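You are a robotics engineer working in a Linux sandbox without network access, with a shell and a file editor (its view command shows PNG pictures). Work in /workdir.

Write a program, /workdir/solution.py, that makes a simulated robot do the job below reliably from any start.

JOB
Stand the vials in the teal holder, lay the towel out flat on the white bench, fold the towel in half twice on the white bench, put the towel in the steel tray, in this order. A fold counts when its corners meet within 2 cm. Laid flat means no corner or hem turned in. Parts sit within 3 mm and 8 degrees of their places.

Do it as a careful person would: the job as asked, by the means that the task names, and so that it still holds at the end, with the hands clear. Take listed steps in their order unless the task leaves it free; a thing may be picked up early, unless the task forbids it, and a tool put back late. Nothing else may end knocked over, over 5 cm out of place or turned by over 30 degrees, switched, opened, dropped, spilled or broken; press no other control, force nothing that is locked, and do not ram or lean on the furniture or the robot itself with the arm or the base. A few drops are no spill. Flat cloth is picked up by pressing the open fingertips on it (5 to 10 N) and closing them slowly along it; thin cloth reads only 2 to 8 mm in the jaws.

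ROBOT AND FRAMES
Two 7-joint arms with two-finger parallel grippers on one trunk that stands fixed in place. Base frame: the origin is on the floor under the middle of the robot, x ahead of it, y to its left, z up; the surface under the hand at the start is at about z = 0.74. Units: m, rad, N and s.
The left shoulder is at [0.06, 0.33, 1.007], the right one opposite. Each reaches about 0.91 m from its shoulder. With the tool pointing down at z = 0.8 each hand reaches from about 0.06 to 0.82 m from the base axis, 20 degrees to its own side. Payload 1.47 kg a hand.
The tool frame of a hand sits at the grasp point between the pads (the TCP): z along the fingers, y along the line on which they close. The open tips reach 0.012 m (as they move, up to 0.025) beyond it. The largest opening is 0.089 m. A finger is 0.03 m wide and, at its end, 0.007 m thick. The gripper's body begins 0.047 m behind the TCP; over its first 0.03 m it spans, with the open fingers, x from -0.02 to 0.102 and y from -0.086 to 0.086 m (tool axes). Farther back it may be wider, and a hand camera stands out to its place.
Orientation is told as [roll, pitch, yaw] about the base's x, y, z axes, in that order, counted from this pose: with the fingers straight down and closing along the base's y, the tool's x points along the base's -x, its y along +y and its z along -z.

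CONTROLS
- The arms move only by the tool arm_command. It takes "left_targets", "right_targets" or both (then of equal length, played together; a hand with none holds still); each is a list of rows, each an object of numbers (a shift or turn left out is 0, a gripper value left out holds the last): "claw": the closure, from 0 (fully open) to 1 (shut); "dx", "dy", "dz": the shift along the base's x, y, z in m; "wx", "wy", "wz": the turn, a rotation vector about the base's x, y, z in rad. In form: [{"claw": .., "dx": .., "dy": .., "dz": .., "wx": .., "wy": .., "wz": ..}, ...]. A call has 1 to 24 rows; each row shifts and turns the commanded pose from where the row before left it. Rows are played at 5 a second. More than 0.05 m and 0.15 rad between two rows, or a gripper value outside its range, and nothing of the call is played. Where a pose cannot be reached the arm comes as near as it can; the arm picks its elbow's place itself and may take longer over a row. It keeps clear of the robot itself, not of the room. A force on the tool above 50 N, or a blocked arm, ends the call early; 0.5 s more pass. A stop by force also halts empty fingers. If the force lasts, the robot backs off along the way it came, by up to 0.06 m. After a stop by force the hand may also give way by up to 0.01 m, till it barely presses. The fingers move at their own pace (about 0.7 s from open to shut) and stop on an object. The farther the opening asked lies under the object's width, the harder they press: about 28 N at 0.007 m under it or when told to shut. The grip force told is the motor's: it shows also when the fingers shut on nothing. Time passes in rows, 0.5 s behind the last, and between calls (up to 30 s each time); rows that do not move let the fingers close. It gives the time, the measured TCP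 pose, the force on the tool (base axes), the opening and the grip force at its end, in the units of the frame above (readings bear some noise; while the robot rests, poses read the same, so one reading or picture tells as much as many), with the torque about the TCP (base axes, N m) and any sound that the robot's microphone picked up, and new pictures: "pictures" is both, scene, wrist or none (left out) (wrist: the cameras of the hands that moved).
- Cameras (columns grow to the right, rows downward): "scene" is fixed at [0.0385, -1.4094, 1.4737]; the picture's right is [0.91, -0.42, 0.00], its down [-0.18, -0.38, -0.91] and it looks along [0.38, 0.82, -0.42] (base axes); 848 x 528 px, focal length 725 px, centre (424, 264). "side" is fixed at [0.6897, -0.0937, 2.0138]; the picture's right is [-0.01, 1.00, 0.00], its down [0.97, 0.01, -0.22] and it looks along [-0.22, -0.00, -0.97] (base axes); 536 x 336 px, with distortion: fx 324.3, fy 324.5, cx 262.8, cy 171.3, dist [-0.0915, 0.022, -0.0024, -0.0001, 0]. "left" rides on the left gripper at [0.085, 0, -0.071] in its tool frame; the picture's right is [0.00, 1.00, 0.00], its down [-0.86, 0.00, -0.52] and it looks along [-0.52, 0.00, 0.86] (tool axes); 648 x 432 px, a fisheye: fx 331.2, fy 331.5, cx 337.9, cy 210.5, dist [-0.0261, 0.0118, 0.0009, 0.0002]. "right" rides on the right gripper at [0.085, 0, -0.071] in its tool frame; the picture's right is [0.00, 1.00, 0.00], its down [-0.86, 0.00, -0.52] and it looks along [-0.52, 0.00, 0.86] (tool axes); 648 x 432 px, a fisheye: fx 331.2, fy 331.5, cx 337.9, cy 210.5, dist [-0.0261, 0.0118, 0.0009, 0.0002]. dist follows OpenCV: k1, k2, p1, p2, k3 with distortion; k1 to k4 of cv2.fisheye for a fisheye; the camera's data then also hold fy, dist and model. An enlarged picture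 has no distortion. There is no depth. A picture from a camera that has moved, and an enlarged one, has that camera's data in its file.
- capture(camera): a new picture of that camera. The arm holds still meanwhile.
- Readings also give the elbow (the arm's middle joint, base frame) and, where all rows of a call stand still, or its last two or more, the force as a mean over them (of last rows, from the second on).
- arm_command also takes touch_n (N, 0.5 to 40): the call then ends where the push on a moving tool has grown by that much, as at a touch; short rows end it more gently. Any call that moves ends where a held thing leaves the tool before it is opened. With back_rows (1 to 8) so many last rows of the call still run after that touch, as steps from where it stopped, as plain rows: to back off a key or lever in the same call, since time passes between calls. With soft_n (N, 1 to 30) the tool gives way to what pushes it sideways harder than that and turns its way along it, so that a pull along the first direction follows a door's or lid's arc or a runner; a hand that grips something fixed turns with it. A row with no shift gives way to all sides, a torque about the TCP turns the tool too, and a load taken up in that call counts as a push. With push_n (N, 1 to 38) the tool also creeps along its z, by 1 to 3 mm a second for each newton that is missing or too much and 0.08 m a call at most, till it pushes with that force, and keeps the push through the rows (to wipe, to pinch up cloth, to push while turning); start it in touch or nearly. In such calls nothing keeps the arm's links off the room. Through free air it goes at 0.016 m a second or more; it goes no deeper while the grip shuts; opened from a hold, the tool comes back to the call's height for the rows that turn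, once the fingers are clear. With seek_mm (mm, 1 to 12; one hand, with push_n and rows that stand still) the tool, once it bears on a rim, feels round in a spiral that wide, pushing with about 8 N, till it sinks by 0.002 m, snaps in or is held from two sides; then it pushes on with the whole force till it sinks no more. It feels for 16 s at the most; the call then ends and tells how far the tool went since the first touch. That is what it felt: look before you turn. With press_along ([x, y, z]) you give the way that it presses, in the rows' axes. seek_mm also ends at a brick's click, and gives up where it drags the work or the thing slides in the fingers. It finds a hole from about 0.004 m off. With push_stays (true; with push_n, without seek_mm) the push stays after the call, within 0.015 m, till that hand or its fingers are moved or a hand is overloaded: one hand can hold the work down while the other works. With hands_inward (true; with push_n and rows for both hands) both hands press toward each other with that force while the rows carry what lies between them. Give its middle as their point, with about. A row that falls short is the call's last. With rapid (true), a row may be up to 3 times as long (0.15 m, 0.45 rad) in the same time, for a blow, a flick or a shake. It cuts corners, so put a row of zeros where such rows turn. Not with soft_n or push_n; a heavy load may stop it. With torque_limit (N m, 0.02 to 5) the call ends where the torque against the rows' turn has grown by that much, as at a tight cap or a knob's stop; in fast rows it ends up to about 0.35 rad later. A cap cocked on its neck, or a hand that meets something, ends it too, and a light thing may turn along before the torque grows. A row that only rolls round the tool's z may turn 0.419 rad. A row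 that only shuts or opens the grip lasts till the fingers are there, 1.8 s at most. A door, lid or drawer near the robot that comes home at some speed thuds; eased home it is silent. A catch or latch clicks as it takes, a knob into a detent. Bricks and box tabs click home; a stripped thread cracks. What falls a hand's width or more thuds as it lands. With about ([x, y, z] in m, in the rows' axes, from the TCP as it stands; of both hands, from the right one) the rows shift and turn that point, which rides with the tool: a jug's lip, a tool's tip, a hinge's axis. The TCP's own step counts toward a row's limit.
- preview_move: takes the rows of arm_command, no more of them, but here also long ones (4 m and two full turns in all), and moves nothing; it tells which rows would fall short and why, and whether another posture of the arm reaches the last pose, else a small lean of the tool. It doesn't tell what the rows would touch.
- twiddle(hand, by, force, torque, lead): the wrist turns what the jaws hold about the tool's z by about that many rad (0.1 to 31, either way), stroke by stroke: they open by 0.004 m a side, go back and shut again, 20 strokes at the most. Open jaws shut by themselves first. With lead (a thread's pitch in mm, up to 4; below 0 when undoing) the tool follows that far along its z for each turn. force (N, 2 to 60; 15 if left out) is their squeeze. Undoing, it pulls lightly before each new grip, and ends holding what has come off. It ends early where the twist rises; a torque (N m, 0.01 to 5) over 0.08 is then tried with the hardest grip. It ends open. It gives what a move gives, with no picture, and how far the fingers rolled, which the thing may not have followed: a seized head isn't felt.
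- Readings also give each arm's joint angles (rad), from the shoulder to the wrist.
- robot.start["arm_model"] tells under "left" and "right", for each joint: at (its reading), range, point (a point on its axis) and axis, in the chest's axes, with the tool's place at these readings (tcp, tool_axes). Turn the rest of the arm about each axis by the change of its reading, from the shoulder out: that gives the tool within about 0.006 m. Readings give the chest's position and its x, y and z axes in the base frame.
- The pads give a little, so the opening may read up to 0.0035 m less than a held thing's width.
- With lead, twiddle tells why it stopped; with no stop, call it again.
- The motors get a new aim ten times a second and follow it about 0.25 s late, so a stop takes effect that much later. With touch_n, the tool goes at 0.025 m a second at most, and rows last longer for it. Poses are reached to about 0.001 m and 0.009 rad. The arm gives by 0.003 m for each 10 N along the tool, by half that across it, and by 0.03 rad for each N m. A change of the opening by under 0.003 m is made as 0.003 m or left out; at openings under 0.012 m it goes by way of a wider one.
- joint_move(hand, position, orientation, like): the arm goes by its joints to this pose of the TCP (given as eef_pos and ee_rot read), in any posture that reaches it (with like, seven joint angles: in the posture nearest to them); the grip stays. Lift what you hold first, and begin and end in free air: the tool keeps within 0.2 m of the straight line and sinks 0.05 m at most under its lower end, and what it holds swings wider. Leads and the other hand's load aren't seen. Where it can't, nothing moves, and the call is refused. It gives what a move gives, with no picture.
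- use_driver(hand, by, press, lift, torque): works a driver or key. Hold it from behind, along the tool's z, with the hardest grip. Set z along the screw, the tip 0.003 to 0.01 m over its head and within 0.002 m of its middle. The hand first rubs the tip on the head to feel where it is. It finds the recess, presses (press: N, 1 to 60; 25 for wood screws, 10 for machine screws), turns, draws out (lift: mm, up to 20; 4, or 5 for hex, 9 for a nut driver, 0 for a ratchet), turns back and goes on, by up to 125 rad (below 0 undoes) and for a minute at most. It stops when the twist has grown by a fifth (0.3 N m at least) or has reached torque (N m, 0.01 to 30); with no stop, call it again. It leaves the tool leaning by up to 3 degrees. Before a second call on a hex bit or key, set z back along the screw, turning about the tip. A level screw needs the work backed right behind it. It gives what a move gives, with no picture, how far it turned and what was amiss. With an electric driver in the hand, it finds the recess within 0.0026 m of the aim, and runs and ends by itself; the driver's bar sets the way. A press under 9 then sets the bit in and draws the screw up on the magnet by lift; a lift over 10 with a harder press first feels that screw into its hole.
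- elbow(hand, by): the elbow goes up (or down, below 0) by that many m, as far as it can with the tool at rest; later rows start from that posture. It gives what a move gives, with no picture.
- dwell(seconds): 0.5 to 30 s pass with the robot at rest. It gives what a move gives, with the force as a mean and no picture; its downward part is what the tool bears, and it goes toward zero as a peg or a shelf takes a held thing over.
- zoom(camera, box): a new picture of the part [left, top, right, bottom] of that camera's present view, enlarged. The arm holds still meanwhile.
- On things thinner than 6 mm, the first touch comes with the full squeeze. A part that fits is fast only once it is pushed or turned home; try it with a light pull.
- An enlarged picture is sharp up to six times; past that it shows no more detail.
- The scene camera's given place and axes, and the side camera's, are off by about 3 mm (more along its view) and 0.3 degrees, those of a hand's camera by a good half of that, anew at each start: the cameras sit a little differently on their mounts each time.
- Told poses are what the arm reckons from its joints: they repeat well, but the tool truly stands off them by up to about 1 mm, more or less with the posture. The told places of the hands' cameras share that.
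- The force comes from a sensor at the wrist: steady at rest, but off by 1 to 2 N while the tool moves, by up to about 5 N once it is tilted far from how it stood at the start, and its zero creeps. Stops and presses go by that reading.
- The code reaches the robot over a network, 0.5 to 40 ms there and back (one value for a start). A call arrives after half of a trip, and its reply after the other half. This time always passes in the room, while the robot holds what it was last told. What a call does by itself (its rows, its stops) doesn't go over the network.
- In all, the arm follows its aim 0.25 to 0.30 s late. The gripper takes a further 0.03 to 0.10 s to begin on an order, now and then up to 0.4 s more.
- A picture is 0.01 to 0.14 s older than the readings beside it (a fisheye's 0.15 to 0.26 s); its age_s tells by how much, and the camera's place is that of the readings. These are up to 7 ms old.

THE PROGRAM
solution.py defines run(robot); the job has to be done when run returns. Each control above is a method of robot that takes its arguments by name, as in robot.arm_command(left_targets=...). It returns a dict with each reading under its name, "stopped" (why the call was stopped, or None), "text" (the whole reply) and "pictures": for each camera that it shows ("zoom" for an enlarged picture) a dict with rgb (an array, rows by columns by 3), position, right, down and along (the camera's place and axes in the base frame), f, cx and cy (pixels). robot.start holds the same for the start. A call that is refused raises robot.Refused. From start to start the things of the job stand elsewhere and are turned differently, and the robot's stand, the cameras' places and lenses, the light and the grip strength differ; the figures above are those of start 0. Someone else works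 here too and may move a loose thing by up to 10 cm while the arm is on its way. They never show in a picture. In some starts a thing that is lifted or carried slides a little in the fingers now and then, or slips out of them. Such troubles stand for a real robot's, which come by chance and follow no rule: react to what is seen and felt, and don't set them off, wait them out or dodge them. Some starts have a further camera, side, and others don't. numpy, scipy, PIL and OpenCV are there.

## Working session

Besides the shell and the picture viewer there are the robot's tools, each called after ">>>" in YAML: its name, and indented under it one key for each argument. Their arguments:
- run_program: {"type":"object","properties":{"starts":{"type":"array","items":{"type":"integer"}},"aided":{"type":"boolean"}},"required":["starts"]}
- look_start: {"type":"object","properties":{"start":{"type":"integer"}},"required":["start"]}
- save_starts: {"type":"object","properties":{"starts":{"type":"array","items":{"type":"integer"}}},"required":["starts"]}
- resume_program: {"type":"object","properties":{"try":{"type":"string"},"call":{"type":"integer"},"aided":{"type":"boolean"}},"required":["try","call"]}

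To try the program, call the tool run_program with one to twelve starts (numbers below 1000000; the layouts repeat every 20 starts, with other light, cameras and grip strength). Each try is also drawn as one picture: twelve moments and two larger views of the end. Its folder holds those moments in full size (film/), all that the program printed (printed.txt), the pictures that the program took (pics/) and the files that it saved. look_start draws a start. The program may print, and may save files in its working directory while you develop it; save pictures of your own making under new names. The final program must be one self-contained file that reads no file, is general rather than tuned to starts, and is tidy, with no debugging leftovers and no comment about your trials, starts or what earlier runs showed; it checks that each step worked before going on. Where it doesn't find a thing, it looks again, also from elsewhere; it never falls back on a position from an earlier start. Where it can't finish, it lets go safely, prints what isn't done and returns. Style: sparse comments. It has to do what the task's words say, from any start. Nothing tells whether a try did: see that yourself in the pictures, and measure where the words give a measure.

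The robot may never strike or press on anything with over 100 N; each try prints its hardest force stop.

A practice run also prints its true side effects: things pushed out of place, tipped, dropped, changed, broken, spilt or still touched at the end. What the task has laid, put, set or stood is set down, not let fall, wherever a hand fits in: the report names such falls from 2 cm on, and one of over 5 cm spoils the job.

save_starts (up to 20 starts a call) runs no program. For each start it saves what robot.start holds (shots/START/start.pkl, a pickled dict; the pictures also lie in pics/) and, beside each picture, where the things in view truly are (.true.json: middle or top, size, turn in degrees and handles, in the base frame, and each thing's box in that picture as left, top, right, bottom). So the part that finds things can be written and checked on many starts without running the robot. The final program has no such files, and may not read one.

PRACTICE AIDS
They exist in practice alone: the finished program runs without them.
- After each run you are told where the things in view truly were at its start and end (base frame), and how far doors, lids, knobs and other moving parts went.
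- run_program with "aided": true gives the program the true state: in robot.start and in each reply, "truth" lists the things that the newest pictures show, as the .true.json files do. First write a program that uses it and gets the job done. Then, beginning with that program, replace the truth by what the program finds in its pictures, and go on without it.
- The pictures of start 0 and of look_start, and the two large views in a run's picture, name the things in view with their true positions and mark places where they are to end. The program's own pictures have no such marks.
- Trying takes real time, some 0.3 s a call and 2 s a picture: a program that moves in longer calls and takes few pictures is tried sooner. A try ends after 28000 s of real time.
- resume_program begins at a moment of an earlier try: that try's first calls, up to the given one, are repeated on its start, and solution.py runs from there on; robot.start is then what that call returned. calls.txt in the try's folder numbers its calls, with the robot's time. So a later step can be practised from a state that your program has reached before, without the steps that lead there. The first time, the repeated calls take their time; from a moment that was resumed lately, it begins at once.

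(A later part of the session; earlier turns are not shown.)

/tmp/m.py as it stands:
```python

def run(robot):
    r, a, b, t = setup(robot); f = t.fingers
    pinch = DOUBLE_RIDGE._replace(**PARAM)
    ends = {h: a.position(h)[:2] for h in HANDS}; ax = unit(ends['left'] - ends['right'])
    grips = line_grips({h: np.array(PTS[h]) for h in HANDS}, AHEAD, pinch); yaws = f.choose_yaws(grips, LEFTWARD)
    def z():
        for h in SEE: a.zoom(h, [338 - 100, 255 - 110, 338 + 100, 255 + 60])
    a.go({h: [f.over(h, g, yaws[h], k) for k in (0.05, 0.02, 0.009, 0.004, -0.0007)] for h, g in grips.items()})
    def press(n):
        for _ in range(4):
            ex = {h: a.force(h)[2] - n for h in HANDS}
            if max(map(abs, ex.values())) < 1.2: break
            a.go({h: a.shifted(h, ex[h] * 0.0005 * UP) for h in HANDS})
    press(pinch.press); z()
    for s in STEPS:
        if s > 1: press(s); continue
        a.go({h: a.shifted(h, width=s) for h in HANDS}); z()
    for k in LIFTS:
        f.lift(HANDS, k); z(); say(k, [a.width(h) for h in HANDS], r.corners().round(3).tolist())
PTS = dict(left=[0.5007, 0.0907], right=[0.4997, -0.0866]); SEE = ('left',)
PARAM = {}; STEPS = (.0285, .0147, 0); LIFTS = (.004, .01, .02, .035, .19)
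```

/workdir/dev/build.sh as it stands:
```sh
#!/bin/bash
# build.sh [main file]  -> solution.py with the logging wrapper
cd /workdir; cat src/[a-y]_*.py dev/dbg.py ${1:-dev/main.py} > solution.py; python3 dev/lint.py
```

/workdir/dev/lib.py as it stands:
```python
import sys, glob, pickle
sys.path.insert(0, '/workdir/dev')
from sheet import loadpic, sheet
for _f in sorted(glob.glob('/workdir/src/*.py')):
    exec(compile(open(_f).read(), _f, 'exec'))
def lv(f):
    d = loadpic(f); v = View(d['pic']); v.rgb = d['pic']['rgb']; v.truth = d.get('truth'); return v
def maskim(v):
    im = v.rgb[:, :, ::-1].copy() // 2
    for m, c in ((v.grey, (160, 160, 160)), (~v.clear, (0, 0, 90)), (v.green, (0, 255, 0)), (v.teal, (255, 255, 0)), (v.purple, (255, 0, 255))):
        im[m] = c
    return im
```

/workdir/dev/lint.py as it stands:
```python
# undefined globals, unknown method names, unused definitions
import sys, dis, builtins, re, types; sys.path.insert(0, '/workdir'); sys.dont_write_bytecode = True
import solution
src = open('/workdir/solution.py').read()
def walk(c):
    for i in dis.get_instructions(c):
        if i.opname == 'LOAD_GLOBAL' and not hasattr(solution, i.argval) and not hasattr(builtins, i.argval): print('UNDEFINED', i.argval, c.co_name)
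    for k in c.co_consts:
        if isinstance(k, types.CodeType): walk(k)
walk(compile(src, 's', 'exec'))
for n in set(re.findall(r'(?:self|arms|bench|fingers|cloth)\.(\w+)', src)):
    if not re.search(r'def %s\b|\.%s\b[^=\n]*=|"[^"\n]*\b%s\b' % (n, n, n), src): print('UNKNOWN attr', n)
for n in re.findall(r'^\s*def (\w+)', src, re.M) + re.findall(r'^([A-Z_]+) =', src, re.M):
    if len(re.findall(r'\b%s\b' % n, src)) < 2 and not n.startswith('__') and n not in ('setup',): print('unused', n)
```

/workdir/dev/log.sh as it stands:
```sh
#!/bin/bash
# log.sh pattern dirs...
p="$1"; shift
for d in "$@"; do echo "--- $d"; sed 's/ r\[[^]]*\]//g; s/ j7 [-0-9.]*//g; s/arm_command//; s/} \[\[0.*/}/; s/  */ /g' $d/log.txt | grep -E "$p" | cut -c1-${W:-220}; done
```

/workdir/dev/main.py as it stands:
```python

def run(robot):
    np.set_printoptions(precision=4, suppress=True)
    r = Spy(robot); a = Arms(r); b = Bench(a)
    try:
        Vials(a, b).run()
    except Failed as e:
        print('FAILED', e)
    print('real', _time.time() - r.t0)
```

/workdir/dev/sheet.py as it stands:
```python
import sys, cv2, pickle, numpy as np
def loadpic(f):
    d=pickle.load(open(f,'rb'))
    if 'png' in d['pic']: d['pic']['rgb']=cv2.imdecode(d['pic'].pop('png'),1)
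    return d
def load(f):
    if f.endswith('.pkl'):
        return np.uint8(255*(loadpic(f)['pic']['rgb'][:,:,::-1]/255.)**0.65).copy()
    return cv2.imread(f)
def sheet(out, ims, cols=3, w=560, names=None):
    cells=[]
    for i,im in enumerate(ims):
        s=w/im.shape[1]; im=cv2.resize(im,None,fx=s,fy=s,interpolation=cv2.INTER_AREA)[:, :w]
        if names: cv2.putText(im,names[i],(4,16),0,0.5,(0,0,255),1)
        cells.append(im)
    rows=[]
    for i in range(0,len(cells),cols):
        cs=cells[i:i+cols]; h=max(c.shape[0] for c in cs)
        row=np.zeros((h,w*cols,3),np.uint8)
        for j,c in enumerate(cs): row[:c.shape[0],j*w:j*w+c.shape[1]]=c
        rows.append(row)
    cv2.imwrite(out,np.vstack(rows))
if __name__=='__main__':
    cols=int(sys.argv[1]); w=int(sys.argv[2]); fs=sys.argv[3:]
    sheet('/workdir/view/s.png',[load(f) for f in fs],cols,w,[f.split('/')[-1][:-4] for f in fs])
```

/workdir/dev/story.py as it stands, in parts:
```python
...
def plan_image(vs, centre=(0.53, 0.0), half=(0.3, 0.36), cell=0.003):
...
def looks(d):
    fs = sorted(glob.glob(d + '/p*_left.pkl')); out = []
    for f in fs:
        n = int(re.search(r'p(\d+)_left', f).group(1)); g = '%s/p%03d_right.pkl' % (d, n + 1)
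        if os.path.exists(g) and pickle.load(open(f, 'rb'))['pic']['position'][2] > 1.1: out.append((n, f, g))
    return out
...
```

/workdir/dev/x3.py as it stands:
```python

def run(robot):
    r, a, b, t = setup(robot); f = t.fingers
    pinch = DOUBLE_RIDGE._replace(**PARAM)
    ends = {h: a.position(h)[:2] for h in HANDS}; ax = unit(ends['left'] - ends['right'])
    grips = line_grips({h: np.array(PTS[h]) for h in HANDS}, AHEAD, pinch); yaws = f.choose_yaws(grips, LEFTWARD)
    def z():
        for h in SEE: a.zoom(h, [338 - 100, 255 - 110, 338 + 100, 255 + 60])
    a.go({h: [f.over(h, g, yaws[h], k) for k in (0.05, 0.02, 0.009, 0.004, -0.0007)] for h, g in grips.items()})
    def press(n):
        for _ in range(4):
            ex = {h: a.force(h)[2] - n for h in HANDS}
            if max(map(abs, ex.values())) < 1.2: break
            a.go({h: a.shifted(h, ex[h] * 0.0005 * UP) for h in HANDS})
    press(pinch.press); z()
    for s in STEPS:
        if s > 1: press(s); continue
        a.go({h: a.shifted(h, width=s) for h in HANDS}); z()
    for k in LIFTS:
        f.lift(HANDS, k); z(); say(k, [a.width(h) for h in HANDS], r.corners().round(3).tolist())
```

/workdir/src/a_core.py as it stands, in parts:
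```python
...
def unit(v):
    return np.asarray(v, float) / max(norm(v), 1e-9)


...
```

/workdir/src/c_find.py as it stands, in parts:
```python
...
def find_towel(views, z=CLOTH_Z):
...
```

>>> resume_program:
  try: "028_start228"
  call: 82
  aided: true

```text
start 228: the program ran to its end; ended at 160 s after 20 calls; force stops 0; side effects: ac towel is still touched; picture: runs/030_start228/film.png
truly, at the start (base frame, m): spore vial middle [0.261, 0.24, 0.774], turned -90.0 degrees; spore vial middle [0.261, 0.195, 0.774], turned -90.0 degrees; spore vial middle [0.261, 0.15, 0.774], turned -90.0 degrees; towel middle [0.473, 0.19, 0.761], its own corners [[0.473, 0.168, 0.741], [0.423, 0.067, 0.75], [0.546, 0.221, 0.741], [0.496, 0.336, 0.741]], 24% lying open; white bench top [0.543, -0.105, 0.74], turned -90.0 degrees; tray top [0.427, -0.415, 0.744], turned -90.0 degrees; steel tray middle [0.409, -0.415, 0.76], turned -90.0 degrees
truly, at the end (base frame, m): spore vial middle [0.261, 0.24, 0.774], turned -90.0 degrees; spore vial middle [0.261, 0.195, 0.774], turned -90.0 degrees; spore vial middle [0.261, 0.15, 0.774], turned -90.0 degrees; towel middle [0.502, -0.007, 0.843], its own corners [[0.522, 0.089, 0.77], [0.477, 0.088, 0.768], [0.465, 0.006, 0.741], [0.514, 0.034, 0.741]], 9% lying open; white bench top [0.543, -0.105, 0.74], turned -90.0 degrees; tray top [0.427, -0.415, 0.744], turned -90.0 degrees; measuring flask middle [0.809, 0.295, 0.845], turned -80.0 degrees; steel tray middle [0.409, -0.415, 0.76], turned -90.0 degrees
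0.004 [0.0043, 0.0041] [[0.665, 0.09, 0.75], [0.346, 0.092, 0.746], [0.342, 0.091, 0.741], [0.663, 0.09, 0.744]]
0.01 [0.0032, 0.0041] [[0.663, 0.089, 0.75], [0.342, 0.092, 0.746], [0.338, 0.091, 0.741], [0.662, 0.089, 0.744]]
0.02 [0.0023, 0.0041] [[0.66, 0.089, 0.751], [0.342, 0.092, 0.746], [0.338, 0.091, 0.741], [0.66, 0.089, 0.745]]
0.035 [0.0023, 0.0041] [[0.655, 0.089, 0.751], [0.347, 0.091, 0.746], [0.342, 0.09, 0.741], [0.654, 0.089, 0.745]]
0.19 [0.0023, 0.0041] [[0.521, 0.089, 0.77], [0.477, 0.088, 0.768], [0.465, 0.007, 0.741], [0.515, 0.034, 0.741]]
```

```bash
cd /workdir; d=$(ls -d runs/* | tail -1); W=130 dev/log.sh "t=" $d; python3 dev/sheet.py 5 384 $d/p*zoom.pkl
```

```text
--- runs/030_start228
1 4s t=140.8 L n5 [0.502,0.0743,0.766] F[-1.2,0.1,5.4] w0.0461 R n5 [0.5005,-0.0704,0.7659] F[-0.7,-0.6,6.5] w0.0461 
2 3s t=141.5 L n1 [0.502,0.0743,0.7658] F[-1.6,0.5,8.6] w0.0464 R n1 [0.5006,-0.0704,0.7658] F[-1.2,-0.8,9.7] w0.0464 
3 3s t=142.3 L n1 [0.5024,0.0743,0.7657] F[-2.0,1.0,10.6] w0.0464 R n1 [0.5006,-0.0704,0.7658] F[-1.1,-1.4,9.5] w0.0464 
5 8s t=144.0 L n1 [0.5041,0.073,0.7673] F[-0.8,0.2,13.0] w0.0281 R n1 [0.5027,-0.0696,0.7674] F[0.0,0.2,11.2] w0.0275 
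7 7s t=145.2 L n1 [0.5041,0.0727,0.7675] F[-0.4,-0.2,12.6] w0.0133 R n1 [0.5027,-0.0693,0.7676] F[-0.6,-0.3,11.9] w0.0133 
9 48s t=150.9 L n1 [0.504,0.0722,0.7672] F[-0.4,-0.4,11.9] w0.0043 R n1 [0.5023,-0.0695,0.7672] F[0.3,-0.2,10.0] w0.0041 
11 8s t=151.8 L n1 [0.504,0.0723,0.7673] F[0.9,-1.0,9.0] w0.0043 R n1 [0.5024,-0.0696,0.7673] F[0.5,0.6,8.4] w0.0041 
13 18s t=153.4 L n1 [0.5007,0.0753,0.7686] F[0.1,-1.5,0.3] w0.0032 R n1 [0.4997,-0.0711,0.7696] F[-0.3,1.4,0.5] w0.0041 
15 19s t=155.0 L n2 [0.5005,0.0753,0.7844] F[-0.1,-0.8,0.1] w0.0023 R n2 [0.4995,-0.071,0.7851] F[-0.1,0.5,0.1] w0.0041 
17 12s t=156.1 L n2 [0.5011,0.0753,0.7997] F[0.0,-0.8,0.3] w0.0023 R n2 [0.4996,-0.0713,0.7986] F[-0.5,0.6,0.3] w0.0041 
19 29s t=160.0 L n16 [0.501,0.0756,0.9545] F[0.1,-0.4,-0.2] w0.0023 R n16 [0.5002,-0.0708,0.9544] F[0.0,0.0,0.0] w0.0041 
```

View /workdir/view/s.png

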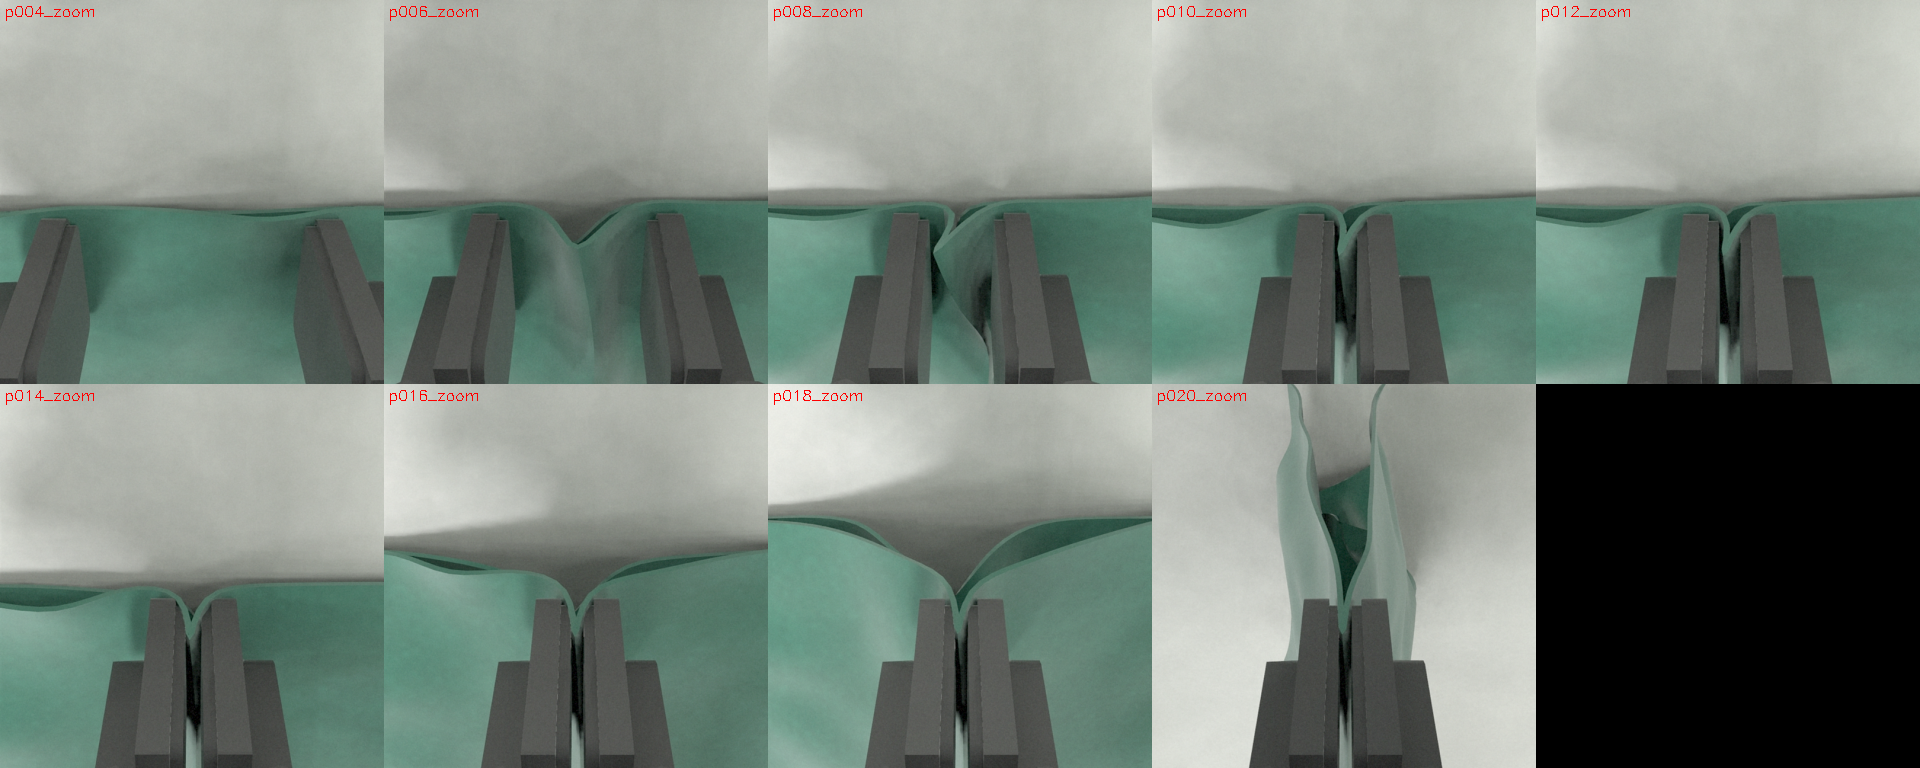

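```bash
cd /workdir && sed -i "s/w%.4f j7 %.2f' % (\(.*\), r\[h + '_grip_width'\], /w%.4f g%.0f j7 %.2f' % (\1, r[h + '_grip_width'], r[h + '_grip_force'], /" dev/dbg.py && cat > /tmp/p.py <<'E'
PTS = dict(left=[0.5007, 0.0907], right=[0.4997, -0.0866]); SEE = ()
PARAM = {}; STEPS = (.0285, .0147, .003); LIFTS = (.01, .035, .19)
E
cat dev/x3.py /tmp/p.py > /tmp/m.py; dev/build.sh /tmp/m.py
```

```text
UNKNOWN attr LOOKOUTS
```

>>> resume_program:
  try: "028_start228"
  call: 82
  aided: true

```text
start 228: the program ran to its end; ended at 152 s after 9 calls; force stops 0; side effects: ac towel is still touched; picture: runs/031_start228/film.png
truly, at the start (base frame, m): spore vial middle [0.261, 0.24, 0.774], turned -90.0 degrees; spore vial middle [0.261, 0.195, 0.774], turned -90.0 degrees; spore vial middle [0.261, 0.15, 0.774], turned -90.0 degrees; towel middle [0.473, 0.19, 0.761], its own corners [[0.473, 0.168, 0.741], [0.423, 0.067, 0.75], [0.546, 0.221, 0.741], [0.496, 0.336, 0.741]], 24% lying open; white bench top [0.543, -0.105, 0.74], turned -90.0 degrees; tray top [0.427, -0.415, 0.744], turned -90.0 degrees; steel tray middle [0.409, -0.415, 0.76], turned -90.0 degrees
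truly, at the end (base frame, m): spore vial middle [0.261, 0.24, 0.774], turned -90.0 degrees; spore vial middle [0.261, 0.195, 0.774], turned -90.0 degrees; spore vial middle [0.261, 0.15, 0.774], turned -90.0 degrees; towel middle [0.501, -0.008, 0.843], its own corners [[0.515, 0.088, 0.769], [0.477, 0.085, 0.766], [0.472, 0.024, 0.741], [0.527, 0.028, 0.741]], 8% lying open; white bench top [0.543, -0.105, 0.74], turned -90.0 degrees; tray top [0.427, -0.415, 0.744], turned -90.0 degrees; measuring flask middle [0.809, 0.295, 0.845], turned -80.0 degrees; steel tray middle [0.409, -0.415, 0.76], turned -90.0 degrees
0.01 [0.0032, 0.0055] [[0.662, 0.09, 0.75], [0.342, 0.092, 0.746], [0.338, 0.091, 0.741], [0.66, 0.09, 0.745]]
0.035 [0.0032, 0.0055] [[0.655, 0.09, 0.751], [0.346, 0.089, 0.746], [0.342, 0.088, 0.741], [0.655, 0.089, 0.745]]
0.19 [0.0032, 0.0055] [[0.514, 0.088, 0.769], [0.475, 0.084, 0.766], [0.472, 0.025, 0.741], [0.527, 0.028, 0.741]]
```

```bash
cd /workdir; d=$(ls -d runs/* | tail -1); W=170 dev/log.sh "t=" $d
```

```text
--- runs/031_start228
1 4s t=140.8 L n5 [0.5015,0.0744,0.7661] F[-0.9,0.4,5.2] w0.0461 g0 R n5 [0.5007,-0.0702,0.766] F[-1.2,-0.7,6.4] w0.0461 g1 
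2 4s t=141.5 L n1 [0.5017,0.0744,0.7659] F[-1.6,0.6,8.6] w0.0464 g1 R n1 [0.5008,-0.0702,0.7659] F[-1.5,-0.8,9.8] w0.0464 g1 
3 4s t=142.3 L n1 [0.5022,0.074,0.7657] F[-1.9,0.9,10.6] w0.0464 g2 R n1 [0.5008,-0.0702,0.7659] F[-1.4,-1.4,9.5] w0.0464 g1 
4 10s t=143.9 L n1 [0.5033,0.0728,0.7671] F[-1.7,0.5,12.7] w0.0281 g2 R n1 [0.5029,-0.0694,0.7674] F[0.1,0.1,11.8] w0.0275 g1 
5 9s t=145.0 L n1 [0.5042,0.0728,0.7676] F[-0.4,0.4,13.0] w0.0133 g1 R n1 [0.5021,-0.0689,0.7677] F[-0.1,-0.3,11.8] w0.0136 g3 
6 10s t=146.1 L n1 [0.5043,0.0729,0.7673] F[-0.5,0.2,12.5] w0.0043 g6 R n1 [0.5026,-0.069,0.7674] F[1.0,-0.2,11.1] w0.0043 g25 
7 7s t=146.9 L n1 [0.5009,0.0742,0.7679] F[0.5,-1.2,2.0] w0.0032 g2 R n1 [0.4997,-0.07,0.7677] F[0.4,0.9,1.7] w0.0055 g8 
8 16s t=148.2 L n4 [0.5006,0.0753,0.7986] F[0.1,-0.5,-0.3] w0.0032 g2 R n4 [0.5001,-0.0713,0.7999] F[-0.9,0.4,0.1] w0.0055 g9 
9 26s t=152.0 L n16 [0.5009,0.075,0.9536] F[-0.1,-0.3,-0.2] w0.0032 g2 R n16 [0.5,-0.0709,0.9551] F[1.2,0.1,0.2] w0.0055 g9 
```

```bash
cd /workdir && cat > dev/xp.sh <<'E'
#!/bin/bash
cd /workdir; echo "$1" > /tmp/q.py; cat dev/x3.py /tmp/p.py /tmp/q.py > /tmp/m.py; dev/build.sh /tmp/m.py | grep -v LOOKOUTS; true
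E
chmod +x dev/xp.sh; dev/xp.sh "PARAM = dict(inset=.03); STEPS = (.0285, .0147, .004, 0); LIFTS = (.035, .13)"
```

```text
(no output)
```

>>> resume_program:
  try: "028_start228"
  call: 82
  aided: true

```text
start 228: the program ran to its end; ended at 156 s after 8 calls; force stops 0; side effects: ac towel is still touched; picture: runs/032_start228/film.png
truly, at the start (base frame, m): spore vial middle [0.261, 0.24, 0.774], turned -90.0 degrees; spore vial middle [0.261, 0.195, 0.774], turned -90.0 degrees; spore vial middle [0.261, 0.15, 0.774], turned -90.0 degrees; towel middle [0.473, 0.19, 0.761], its own corners [[0.473, 0.168, 0.741], [0.423, 0.067, 0.75], [0.546, 0.221, 0.741], [0.496, 0.336, 0.741]], 24% lying open; white bench top [0.543, -0.105, 0.74], turned -90.0 degrees; tray top [0.427, -0.415, 0.744], turned -90.0 degrees; steel tray middle [0.409, -0.415, 0.76], turned -90.0 degrees
truly, at the end (base frame, m): spore vial middle [0.261, 0.24, 0.774], turned -90.0 degrees; spore vial middle [0.261, 0.195, 0.774], turned -90.0 degrees; spore vial middle [0.261, 0.15, 0.774], turned -90.0 degrees; towel middle [0.502, 0.007, 0.797], its own corners [[0.577, 0.093, 0.748], [0.426, 0.091, 0.743], [0.423, 0.09, 0.741], [0.575, 0.092, 0.741]], 22% lying open; white bench top [0.543, -0.105, 0.74], turned -90.0 degrees; tray top [0.427, -0.415, 0.744], turned -90.0 degrees; measuring flask middle [0.809, 0.295, 0.845], turned -80.0 degrees; steel tray middle [0.409, -0.415, 0.76], turned -90.0 degrees
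0.035 [0.0032, 0.0043] [[0.656, 0.091, 0.751], [0.346, 0.092, 0.746], [0.342, 0.091, 0.741], [0.656, 0.091, 0.746]]
0.13 [0.0032, 0.0043] [[0.577, 0.093, 0.748], [0.426, 0.091, 0.743], [0.423, 0.09, 0.741], [0.575, 0.092, 0.741]]
```

```bash
cd /workdir && dev/xp.sh "PARAM = dict(width=.064); STEPS = (.046,.0285, .0147, 0); LIFTS = (.035, .13); SEE=('left',)"
```

```text
(no output)
```

>>> resume_program:
  try: "028_start228"
  call: 82
  aided: true

```text
start 228: the program ran to its end; ended at 156 s after 15 calls; force stops 0; side effects: ac towel is still touched; picture: runs/033_start228/film.png
truly, at the start (base frame, m): spore vial middle [0.261, 0.24, 0.774], turned -90.0 degrees; spore vial middle [0.261, 0.195, 0.774], turned -90.0 degrees; spore vial middle [0.261, 0.15, 0.774], turned -90.0 degrees; towel middle [0.473, 0.19, 0.761], its own corners [[0.473, 0.168, 0.741], [0.423, 0.067, 0.75], [0.546, 0.221, 0.741], [0.496, 0.336, 0.741]], 24% lying open; white bench top [0.543, -0.105, 0.74], turned -90.0 degrees; tray top [0.427, -0.415, 0.744], turned -90.0 degrees; steel tray middle [0.409, -0.415, 0.76], turned -90.0 degrees
truly, at the end (base frame, m): spore vial middle [0.261, 0.24, 0.774], turned -90.0 degrees; spore vial middle [0.261, 0.195, 0.774], turned -90.0 degrees; spore vial middle [0.261, 0.15, 0.774], turned -90.0 degrees; towel middle [0.497, 0.003, 0.808], its own corners [[0.555, 0.093, 0.746], [0.455, 0.085, 0.742], [0.442, 0.08, 0.741], [0.552, 0.09, 0.741]], 18% lying open; white bench top [0.543, -0.105, 0.74], turned -90.0 degrees; tray top [0.427, -0.415, 0.744], turned -90.0 degrees; measuring flask middle [0.809, 0.295, 0.845], turned -80.0 degrees; steel tray middle [0.409, -0.415, 0.76], turned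 -90.0 degrees
0.035 [0.0043, 0.0041] [[0.642, 0.09, 0.75], [0.356, 0.085, 0.746], [0.341, 0.079, 0.741], [0.644, 0.088, 0.744]]
0.13 [0.0043, 0.0041] [[0.555, 0.093, 0.746], [0.455, 0.085, 0.742], [0.442, 0.08, 0.741], [0.552, 0.09, 0.741]]
```

```bash
cd /workdir; d=$(ls -d runs/* | tail -1); W=170 dev/log.sh "t=" $d | tail -7;  python3 dev/sheet.py 4 480 $d/p*zoom.pkl
```

```text
2 4s t=141.5 L n1 [0.502,0.074,0.7626] F[-1.7,1.0,9.1] w0.0644 g2 R n1 [0.5009,-0.0706,0.7625] F[-1.0,-0.9,9.2] w0.0647 g2 
4 10s t=143.2 L n1 [0.5038,0.073,0.7657] F[-0.3,0.0,12.4] w0.0464 g2 R n1 [0.5029,-0.069,0.7656] F[-0.5,-0.1,14.3] w0.0467 g3 
6 7s t=144.5 L n1 [0.5039,0.0726,0.7672] F[-1.4,0.4,15.6] w0.0287 g2 R n1 [0.5031,-0.0676,0.7675] F[-2.0,-0.3,16.3] w0.0293 g2 
8 7s t=145.7 L n1 [0.5058,0.0727,0.7676] F[1.2,0.0,14.5] w0.0128 g5 R n1 [0.5029,-0.0676,0.7678] F[-0.8,0.8,16.9] w0.0145 g4 
10 39s t=151.4 L n1 [0.5063,0.0724,0.7674] F[2.6,-0.3,13.4] w0.0052 g7 R n1 [0.5035,-0.0673,0.7674] F[-0.9,0.5,16.3] w0.0041 g28 
12 10s t=152.9 L n4 [0.5006,0.0744,0.7903] F[-0.1,-2.9,0.1] w0.0043 g4 R n4 [0.5001,-0.07,0.7894] F[0.1,3.1,0.3] w0.0041 g28 
14 15s t=155.7 L n11 [0.5002,0.0747,0.8946] F[0.0,-2.9,0.1] w0.0043 g4 R n11 [0.4991,-0.0698,0.8952] F[-0.1,3.0,0.0] w0.0041 g28 
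```

View /workdir/view/s.png

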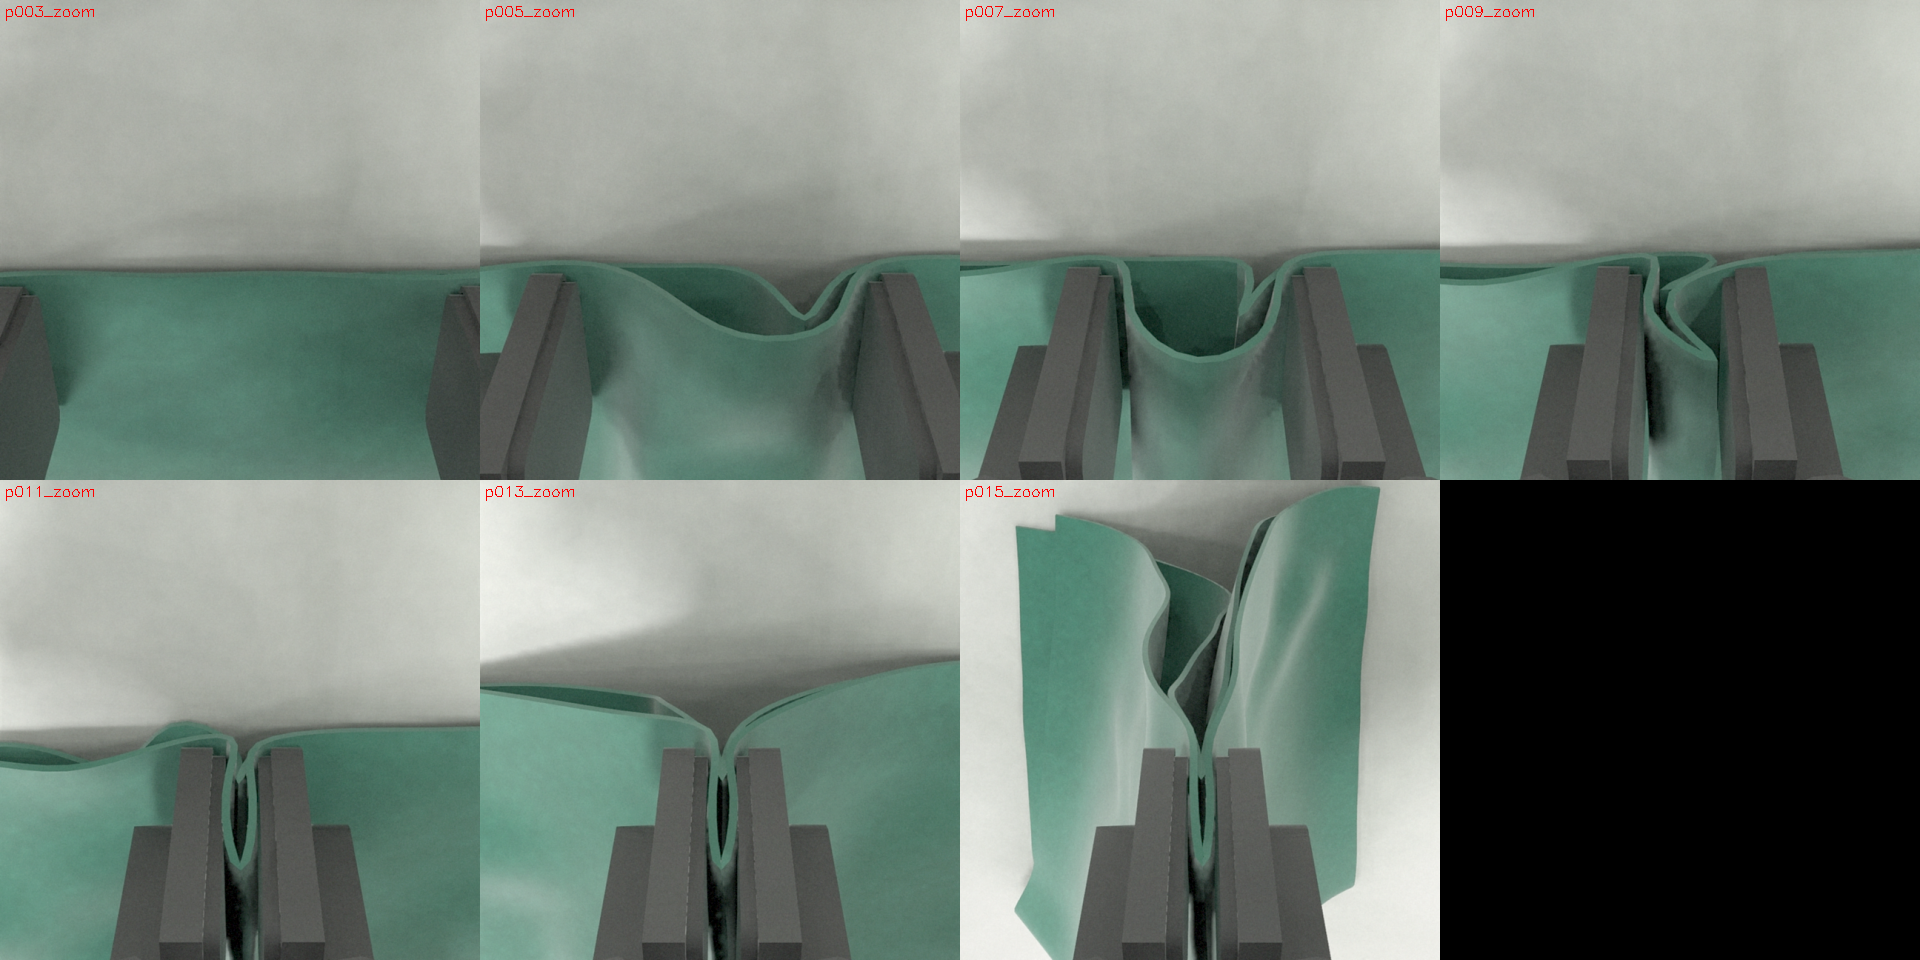

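```bash
cd /workdir && W=170 dev/log.sh "t=" runs/032* | tail -6; sed -i 's/        f.lift(HANDS, k); z(); say/        f.lift(HANDS, k) if k else a.go({h: a.shifted(h, width=0.0) for h in HANDS})\n        z(); say/' dev/x3.py; dev/xp.sh "STEPS = (.0285, .0147, 0); LIFTS = (.008, 0, .02, 0, .13)"
```

```text
3 9s t=143.1 L n1 [0.5032,0.0594,0.7673] F[-0.8,0.4,10.9] w0.0281 g2 R n1 [0.5023,-0.0551,0.7674] F[0.7,0.1,11.4] w0.0275 g1 
4 9s t=144.2 L n1 [0.503,0.0589,0.7676] F[-0.5,-0.6,11.2] w0.0125 g2 R n1 [0.5027,-0.0547,0.7676] F[1.3,0.6,11.1] w0.0139 g2 
5 15s t=145.9 L n1 [0.5031,0.0584,0.7672] F[-1.7,-0.2,11.6] w0.0067 g10 R n1 [0.5026,-0.0549,0.7673] F[1.1,-0.1,10.1] w0.0055 g5 
6 40s t=151.5 L n1 [0.5031,0.0584,0.7672] F[-1.5,-0.4,11.6] w0.0067 g10 R n1 [0.5022,-0.0548,0.7673] F[0.8,-0.1,9.8] w0.0043 g28 
7 16s t=152.9 L n4 [0.5,0.0602,0.7931] F[0.0,-2.7,-0.1] w0.0032 g28 R n4 [0.5004,-0.0563,0.7935] F[-1.0,2.7,0.3] w0.0043 g28 
8 31s t=155.6 L n11 [0.5002,0.0609,0.8938] F[0.1,-2.4,0.0] w0.0032 g27 R n11 [0.4995,-0.0559,0.8949] F[0.0,2.3,0.1] w0.0043 g28 
```

>>> resume_program:
  try: "028_start228"
  call: 82
  aided: true

```text
start 228: the program ran to its end; ended at 157 s after 11 calls; force stops 0; side effects: ac towel is still touched; picture: runs/034_start228/film.png
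truly, at the start (base frame, m): spore vial middle [0.261, 0.24, 0.774], turned -90.0 degrees; spore vial middle [0.261, 0.195, 0.774], turned -90.0 degrees; spore vial middle [0.261, 0.15, 0.774], turned -90.0 degrees; towel middle [0.473, 0.19, 0.761], its own corners [[0.473, 0.168, 0.741], [0.423, 0.067, 0.75], [0.546, 0.221, 0.741], [0.496, 0.336, 0.741]], 24% lying open; white bench top [0.543, -0.105, 0.74], turned -90.0 degrees; tray top [0.427, -0.415, 0.744], turned -90.0 degrees; steel tray middle [0.409, -0.415, 0.76], turned -90.0 degrees
truly, at the end (base frame, m): spore vial middle [0.261, 0.24, 0.774], turned -90.0 degrees; spore vial middle [0.261, 0.195, 0.774], turned -90.0 degrees; spore vial middle [0.261, 0.15, 0.774], turned -90.0 degrees; towel middle [0.502, 0.003, 0.794], its own corners [[0.579, 0.091, 0.746], [0.431, 0.09, 0.743], [0.433, 0.089, 0.741], [0.579, 0.084, 0.741]], 25% lying open; white bench top [0.543, -0.105, 0.74], turned -90.0 degrees; tray top [0.427, -0.415, 0.744], turned -90.0 degrees; measuring flask middle [0.809, 0.295, 0.845], turned -80.0 degrees; steel tray middle [0.409, -0.415, 0.76], turned -90.0 degrees
0.008 [0.0035, 0.0041] [[0.66, 0.09, 0.751], [0.35, 0.094, 0.746], [0.346, 0.094, 0.741], [0.662, 0.089, 0.743]]
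0 [0.0035, 0.0041] [[0.66, 0.09, 0.751], [0.35, 0.094, 0.746], [0.346, 0.094, 0.741], [0.662, 0.089, 0.743]]
0.02 [0.0023, 0.0041] [[0.658, 0.092, 0.751], [0.35, 0.095, 0.746], [0.346, 0.094, 0.741], [0.662, 0.089, 0.743]]
0 [0.0023, 0.0041] [[0.658, 0.092, 0.751], [0.35, 0.095, 0.746], [0.346, 0.094, 0.741], [0.662, 0.089, 0.743]]
0.13 [0.0023, 0.0041] [[0.579, 0.091, 0.746], [0.431, 0.09, 0.743], [0.433, 0.089, 0.741], [0.579, 0.084, 0.741]]
```

```bash
cd /workdir; d=$(ls -d runs/* | tail -1); W=270 dev/log.sh "t=" $d | tail -8
```

```text
4 7s t=143.8 L n1 [0.5039,0.0729,0.7675] F[0.1,-0.8,11.6] w0.0281 g2 R n1 [0.502,-0.0694,0.7675] F[-1.8,-0.2,12.9] w0.0275 g1 
5 7s t=145.0 L n1 [0.5041,0.0725,0.7675] F[-0.2,-0.1,12.3] w0.0133 g2 R n1 [0.5018,-0.0692,0.7677] F[-0.8,-0.2,12.6] w0.0133 g4 
6 34s t=150.6 L n1 [0.5045,0.0728,0.7673] F[1.6,-0.8,10.1] w0.0043 g7 R n1 [0.5027,-0.0689,0.7672] F[-0.1,0.9,11.9] w0.0041 g28 
7 8s t=151.3 L n1 [0.5015,0.0736,0.7675] F[0.9,-1.1,3.2] w0.0035 g4 R n1 [0.4999,-0.0701,0.7675] F[0.5,1.3,3.0] w0.0041 g28 
8 5s t=152.1 L n1 [0.5016,0.0736,0.7675] F[0.8,-1.2,3.3] w0.0035 g4 R n1 [0.4999,-0.0702,0.7675] F[0.7,1.4,2.9] w0.0041 g28 
9 15s t=153.6 L n2 [0.5004,0.0745,0.7823] F[0.1,0.1,0.1] w0.0023 g28 R n2 [0.4995,-0.071,0.7828] F[0.0,-0.1,0.4] w0.0041 g28 
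10 3s t=154.4 L n1 [0.5004,0.0746,0.7823] F[0.1,-0.1,0.0] w0.0023 g28 R n1 [0.4994,-0.071,0.7828] F[-0.2,0.1,0.2] w0.0041 g28 
11 26s t=157.3 L n12 [0.5006,0.075,0.8941] F[0.0,-0.2,-0.2] w0.0023 g28 R n12 [0.4995,-0.0708,0.8946] F[0.5,0.0,0.0] w0.0041 g28 
```

```bash
cd /workdir && for s in 028_start207 029_start244 027_start161 027_start188; do awk '/== fold_again/{f=1} f&&/capture|take/{print} /# widths/{if(f) exit}' runs/$s/log.txt | cut -c1-60; done; dev/xp.sh "PARAM = dict(inset=.03); STEPS = (.0285, .0147, 0); LIFTS = (.015, .19, 0, 0, 0)"
```

```text
83 capture 2s {'camera': 'left'} [[0.326,0.127,0.747],[0.326
  # take left [0.5046 0.126 ] [0.5046 0.1255] 4.7 [-0.  0.]
84 capture 1s {'camera': 'right'} [[0.326,0.127,0.747],[0.32
  # take right [ 0.5026 -0.0472] [ 0.5026 -0.0462] -4.72 [0.
78 capture 2s {'camera': 'left'} [[0.682,-0.099,0.742],[0.67
  # take left [0.5009 0.0743] [0.5009 0.0728] 4.73 [ 0. -0.]
79 capture 2s {'camera': 'right'} [[0.682,-0.099,0.742],[0.6
  # take right [ 0.5039 -0.0973] [ 0.5039 -0.0978] -4.69 [-0
109 capture 2s {'camera': 'left'} [[0.678,0.128,0.751],[0.32
  # take left [0.4988 0.1301] [0.4992 0.1301] 4.72 [ 0. -0.]
110 capture 1s {'camera': 'right'} [[0.678,0.128,0.751],[0.3
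  # take right [ 0.5005 -0.0506] [ 0.5008 -0.0506] -4.7 [-0.
148 capture 2s {'camera': 'left'} [[0.323,-0.092,0.741],[0.3
  # take left [0.495  0.0823] [0.4952 0.0828] 4.72 [ 0. -0.]
149 capture 1s {'camera': 'right'} [[0.323,-0.092,0.741],[0.
  # take right [ 0.4964 -0.0975] [ 0.4963 -0.096 ] -4.7 [-0.
```

>>> resume_program:
  try: "028_start228"
  call: 82
  aided: true

```text
start 228: the program ran to its end; ended at 157 s after 10 calls; force stops 0; side effects: ac towel is still touched; picture: runs/035_start228/film.png
truly, at the start (base frame, m): spore vial middle [0.261, 0.24, 0.774], turned -90.0 degrees; spore vial middle [0.261, 0.195, 0.774], turned -90.0 degrees; spore vial middle [0.261, 0.15, 0.774], turned -90.0 degrees; towel middle [0.473, 0.19, 0.761], its own corners [[0.473, 0.168, 0.741], [0.423, 0.067, 0.75], [0.546, 0.221, 0.741], [0.496, 0.336, 0.741]], 24% lying open; white bench top [0.543, -0.105, 0.74], turned -90.0 degrees; tray top [0.427, -0.415, 0.744], turned -90.0 degrees; steel tray middle [0.409, -0.415, 0.76], turned -90.0 degrees
truly, at the end (base frame, m): spore vial middle [0.261, 0.24, 0.774], turned -90.0 degrees; spore vial middle [0.261, 0.195, 0.774], turned -90.0 degrees; spore vial middle [0.261, 0.15, 0.774], turned -90.0 degrees; towel middle [0.501, 0.008, 0.851], its own corners [[0.521, 0.094, 0.773], [0.474, 0.089, 0.771], [0.477, 0.088, 0.765], [0.512, 0.089, 0.766]], 5% lying open; white bench top [0.543, -0.105, 0.74], turned -90.0 degrees; tray top [0.427, -0.415, 0.744], turned -90.0 degrees; measuring flask middle [0.809, 0.295, 0.845], turned -80.0 degrees; steel tray middle [0.409, -0.415, 0.76], turned -90.0 degrees
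0.015 [0.0029, 0.0043] [[0.659, 0.093, 0.75], [0.342, 0.092, 0.746], [0.339, 0.091, 0.741], [0.659, 0.093, 0.744]]
0.19 [0.0029, 0.0043] [[0.515, 0.094, 0.773], [0.477, 0.09, 0.77], [0.48, 0.089, 0.765], [0.506, 0.09, 0.766]]
0 [0.0029, 0.0043] [[0.521, 0.094, 0.773], [0.472, 0.089, 0.771], [0.476, 0.088, 0.766], [0.511, 0.089, 0.766]]
0 [0.0029, 0.0043] [[0.521, 0.094, 0.773], [0.471, 0.089, 0.771], [0.474, 0.087, 0.766], [0.512, 0.089, 0.766]]
0 [0.0029, 0.0043] [[0.521, 0.094, 0.773], [0.474, 0.089, 0.771], [0.477, 0.088, 0.765], [0.512, 0.089, 0.766]]
```

```bash
cd /workdir && dev/xp.sh "PARAM = dict(width=.036, inset=.022); STEPS = (.022, .012, 0); LIFTS = (.015, .19, 0, 0, 0); SEE=('left',)"
```

```text
(no output)
```

>>> resume_program:
  try: "028_start228"
  call: 82
  aided: true

```text
start 228: the program ran to its end; ended at 159 s after 20 calls; force stops 0; side effects: ac towel is still touched; picture: runs/036_start228/film.png
truly, at the start (base frame, m): spore vial middle [0.261, 0.24, 0.774], turned -90.0 degrees; spore vial middle [0.261, 0.195, 0.774], turned -90.0 degrees; spore vial middle [0.261, 0.15, 0.774], turned -90.0 degrees; towel middle [0.473, 0.19, 0.761], its own corners [[0.473, 0.168, 0.741], [0.423, 0.067, 0.75], [0.546, 0.221, 0.741], [0.496, 0.336, 0.741]], 24% lying open; white bench top [0.543, -0.105, 0.74], turned -90.0 degrees; tray top [0.427, -0.415, 0.744], turned -90.0 degrees; steel tray middle [0.409, -0.415, 0.76], turned -90.0 degrees
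truly, at the end (base frame, m): spore vial middle [0.261, 0.24, 0.774], turned -90.0 degrees; spore vial middle [0.261, 0.195, 0.774], turned -90.0 degrees; spore vial middle [0.261, 0.15, 0.774], turned -90.0 degrees; towel middle [0.501, -0.021, 0.833], its own corners [[0.521, 0.088, 0.77], [0.491, 0.083, 0.767], [0.499, 0.047, 0.741], [0.573, -0.035, 0.742]], 11% lying open; white bench top [0.543, -0.105, 0.74], turned -90.0 degrees; tray top [0.427, -0.415, 0.744], turned -90.0 degrees; measuring flask middle [0.809, 0.295, 0.845], turned -80.0 degrees; steel tray middle [0.409, -0.415, 0.76], turned -90.0 degrees
0.015 [0.0029, 0.0023] [[0.662, 0.087, 0.752], [0.339, 0.086, 0.746], [0.329, 0.082, 0.741], [0.668, 0.084, 0.744]]
0.19 [0.0029, 0.0023] [[0.525, 0.088, 0.77], [0.487, 0.083, 0.767], [0.5, 0.048, 0.741], [0.573, -0.035, 0.742]]
0 [0.0029, 0.0023] [[0.521, 0.088, 0.77], [0.49, 0.083, 0.767], [0.5, 0.047, 0.741], [0.573, -0.035, 0.742]]
0 [0.0029, 0.0023] [[0.52, 0.088, 0.77], [0.491, 0.083, 0.767], [0.499, 0.047, 0.741], [0.573, -0.035, 0.742]]
0 [0.0029, 0.0023] [[0.521, 0.088, 0.77], [0.491, 0.083, 0.767], [0.499, 0.047, 0.741], [0.573, -0.035, 0.742]]
```

```bash
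cd /workdir; for d in $(ls -d runs/* | tail -2); do W=270 dev/log.sh "t=" $d | tail -7 | head -4; done; python3 dev/sheet.py 6 320 $(ls $d/p*zoom.pkl | head -6)
```

```text
4 9s t=144.1 L n1 [0.5034,0.0591,0.7675] F[-0.6,-0.4,11.2] w0.0133 g2 R n1 [0.5022,-0.0549,0.7676] F[-0.5,0.2,12.3] w0.0133 g4 
5 34s t=149.4 L n1 [0.5038,0.059,0.7671] F[0.9,-0.5,10.6] w0.0029 g28 R n1 [0.5024,-0.0546,0.7673] F[0.3,0.9,11.4] w0.0043 g28 
6 9s t=150.4 L n2 [0.5003,0.0603,0.7721] F[-0.1,-2.3,-0.1] w0.0029 g27 R n2 [0.4998,-0.0563,0.7733] F[0.2,2.2,0.4] w0.0043 g28 
7 48s t=154.8 L n19 [0.5004,0.0609,0.9546] F[-0.2,-2.7,-0.3] w0.0029 g28 R n19 [0.4995,-0.0563,0.9539] F[-0.1,2.5,0.2] w0.0043 g28 
7 6s t=145.0 L n1 [0.5037,0.0672,0.7675] F[-0.7,0.6,11.0] w0.0113 g2 R n1 [0.5018,-0.0632,0.7676] F[0.1,-0.2,9.8] w0.0087 g1 
9 22s t=150.7 L n1 [0.5025,0.0673,0.7672] F[-0.6,-0.6,9.5] w0.0029 g6 R n1 [0.5021,-0.0635,0.7673] F[0.4,0.5,8.2] w0.0023 g14 
11 5s t=151.8 L n2 [0.5003,0.0691,0.7729] F[-0.1,-0.4,0.4] w0.0029 g6 R n2 [0.4995,-0.0652,0.7742] F[0.0,0.5,0.2] w0.0023 g13 
13 26s t=156.2 L n19 [0.5007,0.0691,0.9553] F[0.1,-0.3,-0.2] w0.0029 g6 R n19 [0.5001,-0.0652,0.9547] F[0.0,0.2,-0.1] w0.0023 g14 
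```

View /workdir/view/s.png

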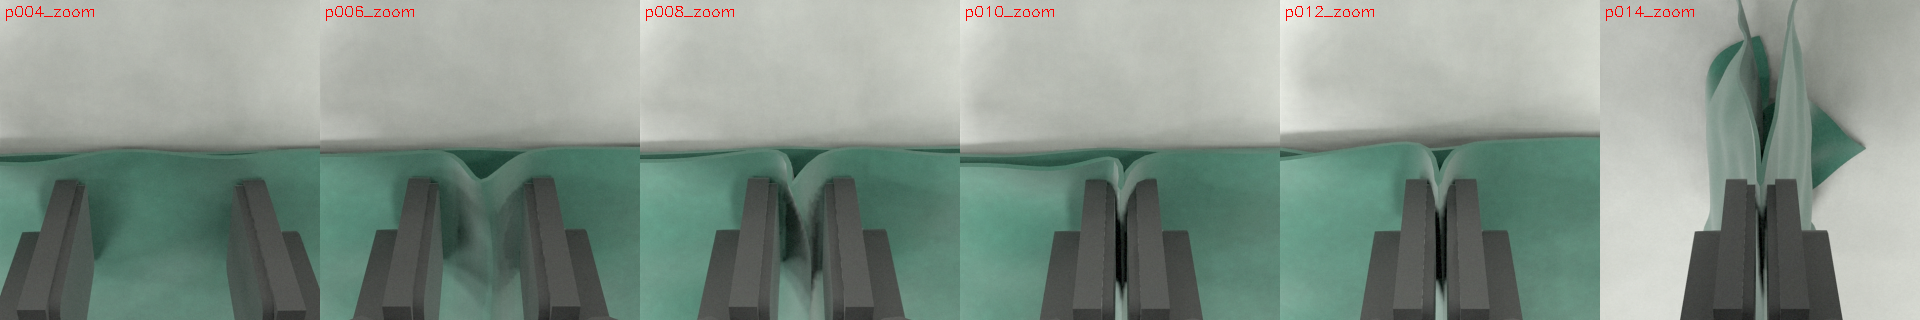

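```bash
cd /workdir
cat > dev/ears.py <<'E'
# ears.py dirs : close plan views of the worst corner of each open towel
exec(open('/workdir/dev/story.py').read().split("if __name__")[0])
ims = []; names = []
for d in sys.argv[1:]:
    for n, f, g in looks(d)[1:]:
        vs = [lv(f), lv(g)]; c = find_towel(vs)
        if not c or c.share < .8: continue
        for i in np.argsort(-c.missing):
            if c.missing[i] > float(os.environ.get('M', .0095)):
                ims.append(plan_image(vs, c.quad[i] + .035 * unit(c.box.centre - c.quad[i]), (.05, .05), .1 / 190)); names.append(d.split('start')[-1] + ':%d m%d' % (n + 1, 1000 * c.missing[i]))
sheet('/workdir/view/s.png', ims[:50], 10, 192, names)
E
python3 dev/ears.py runs/029_start{240,242,245,246,247,255,259,263} runs/028_start20[26]
```

```text
(no output)
```

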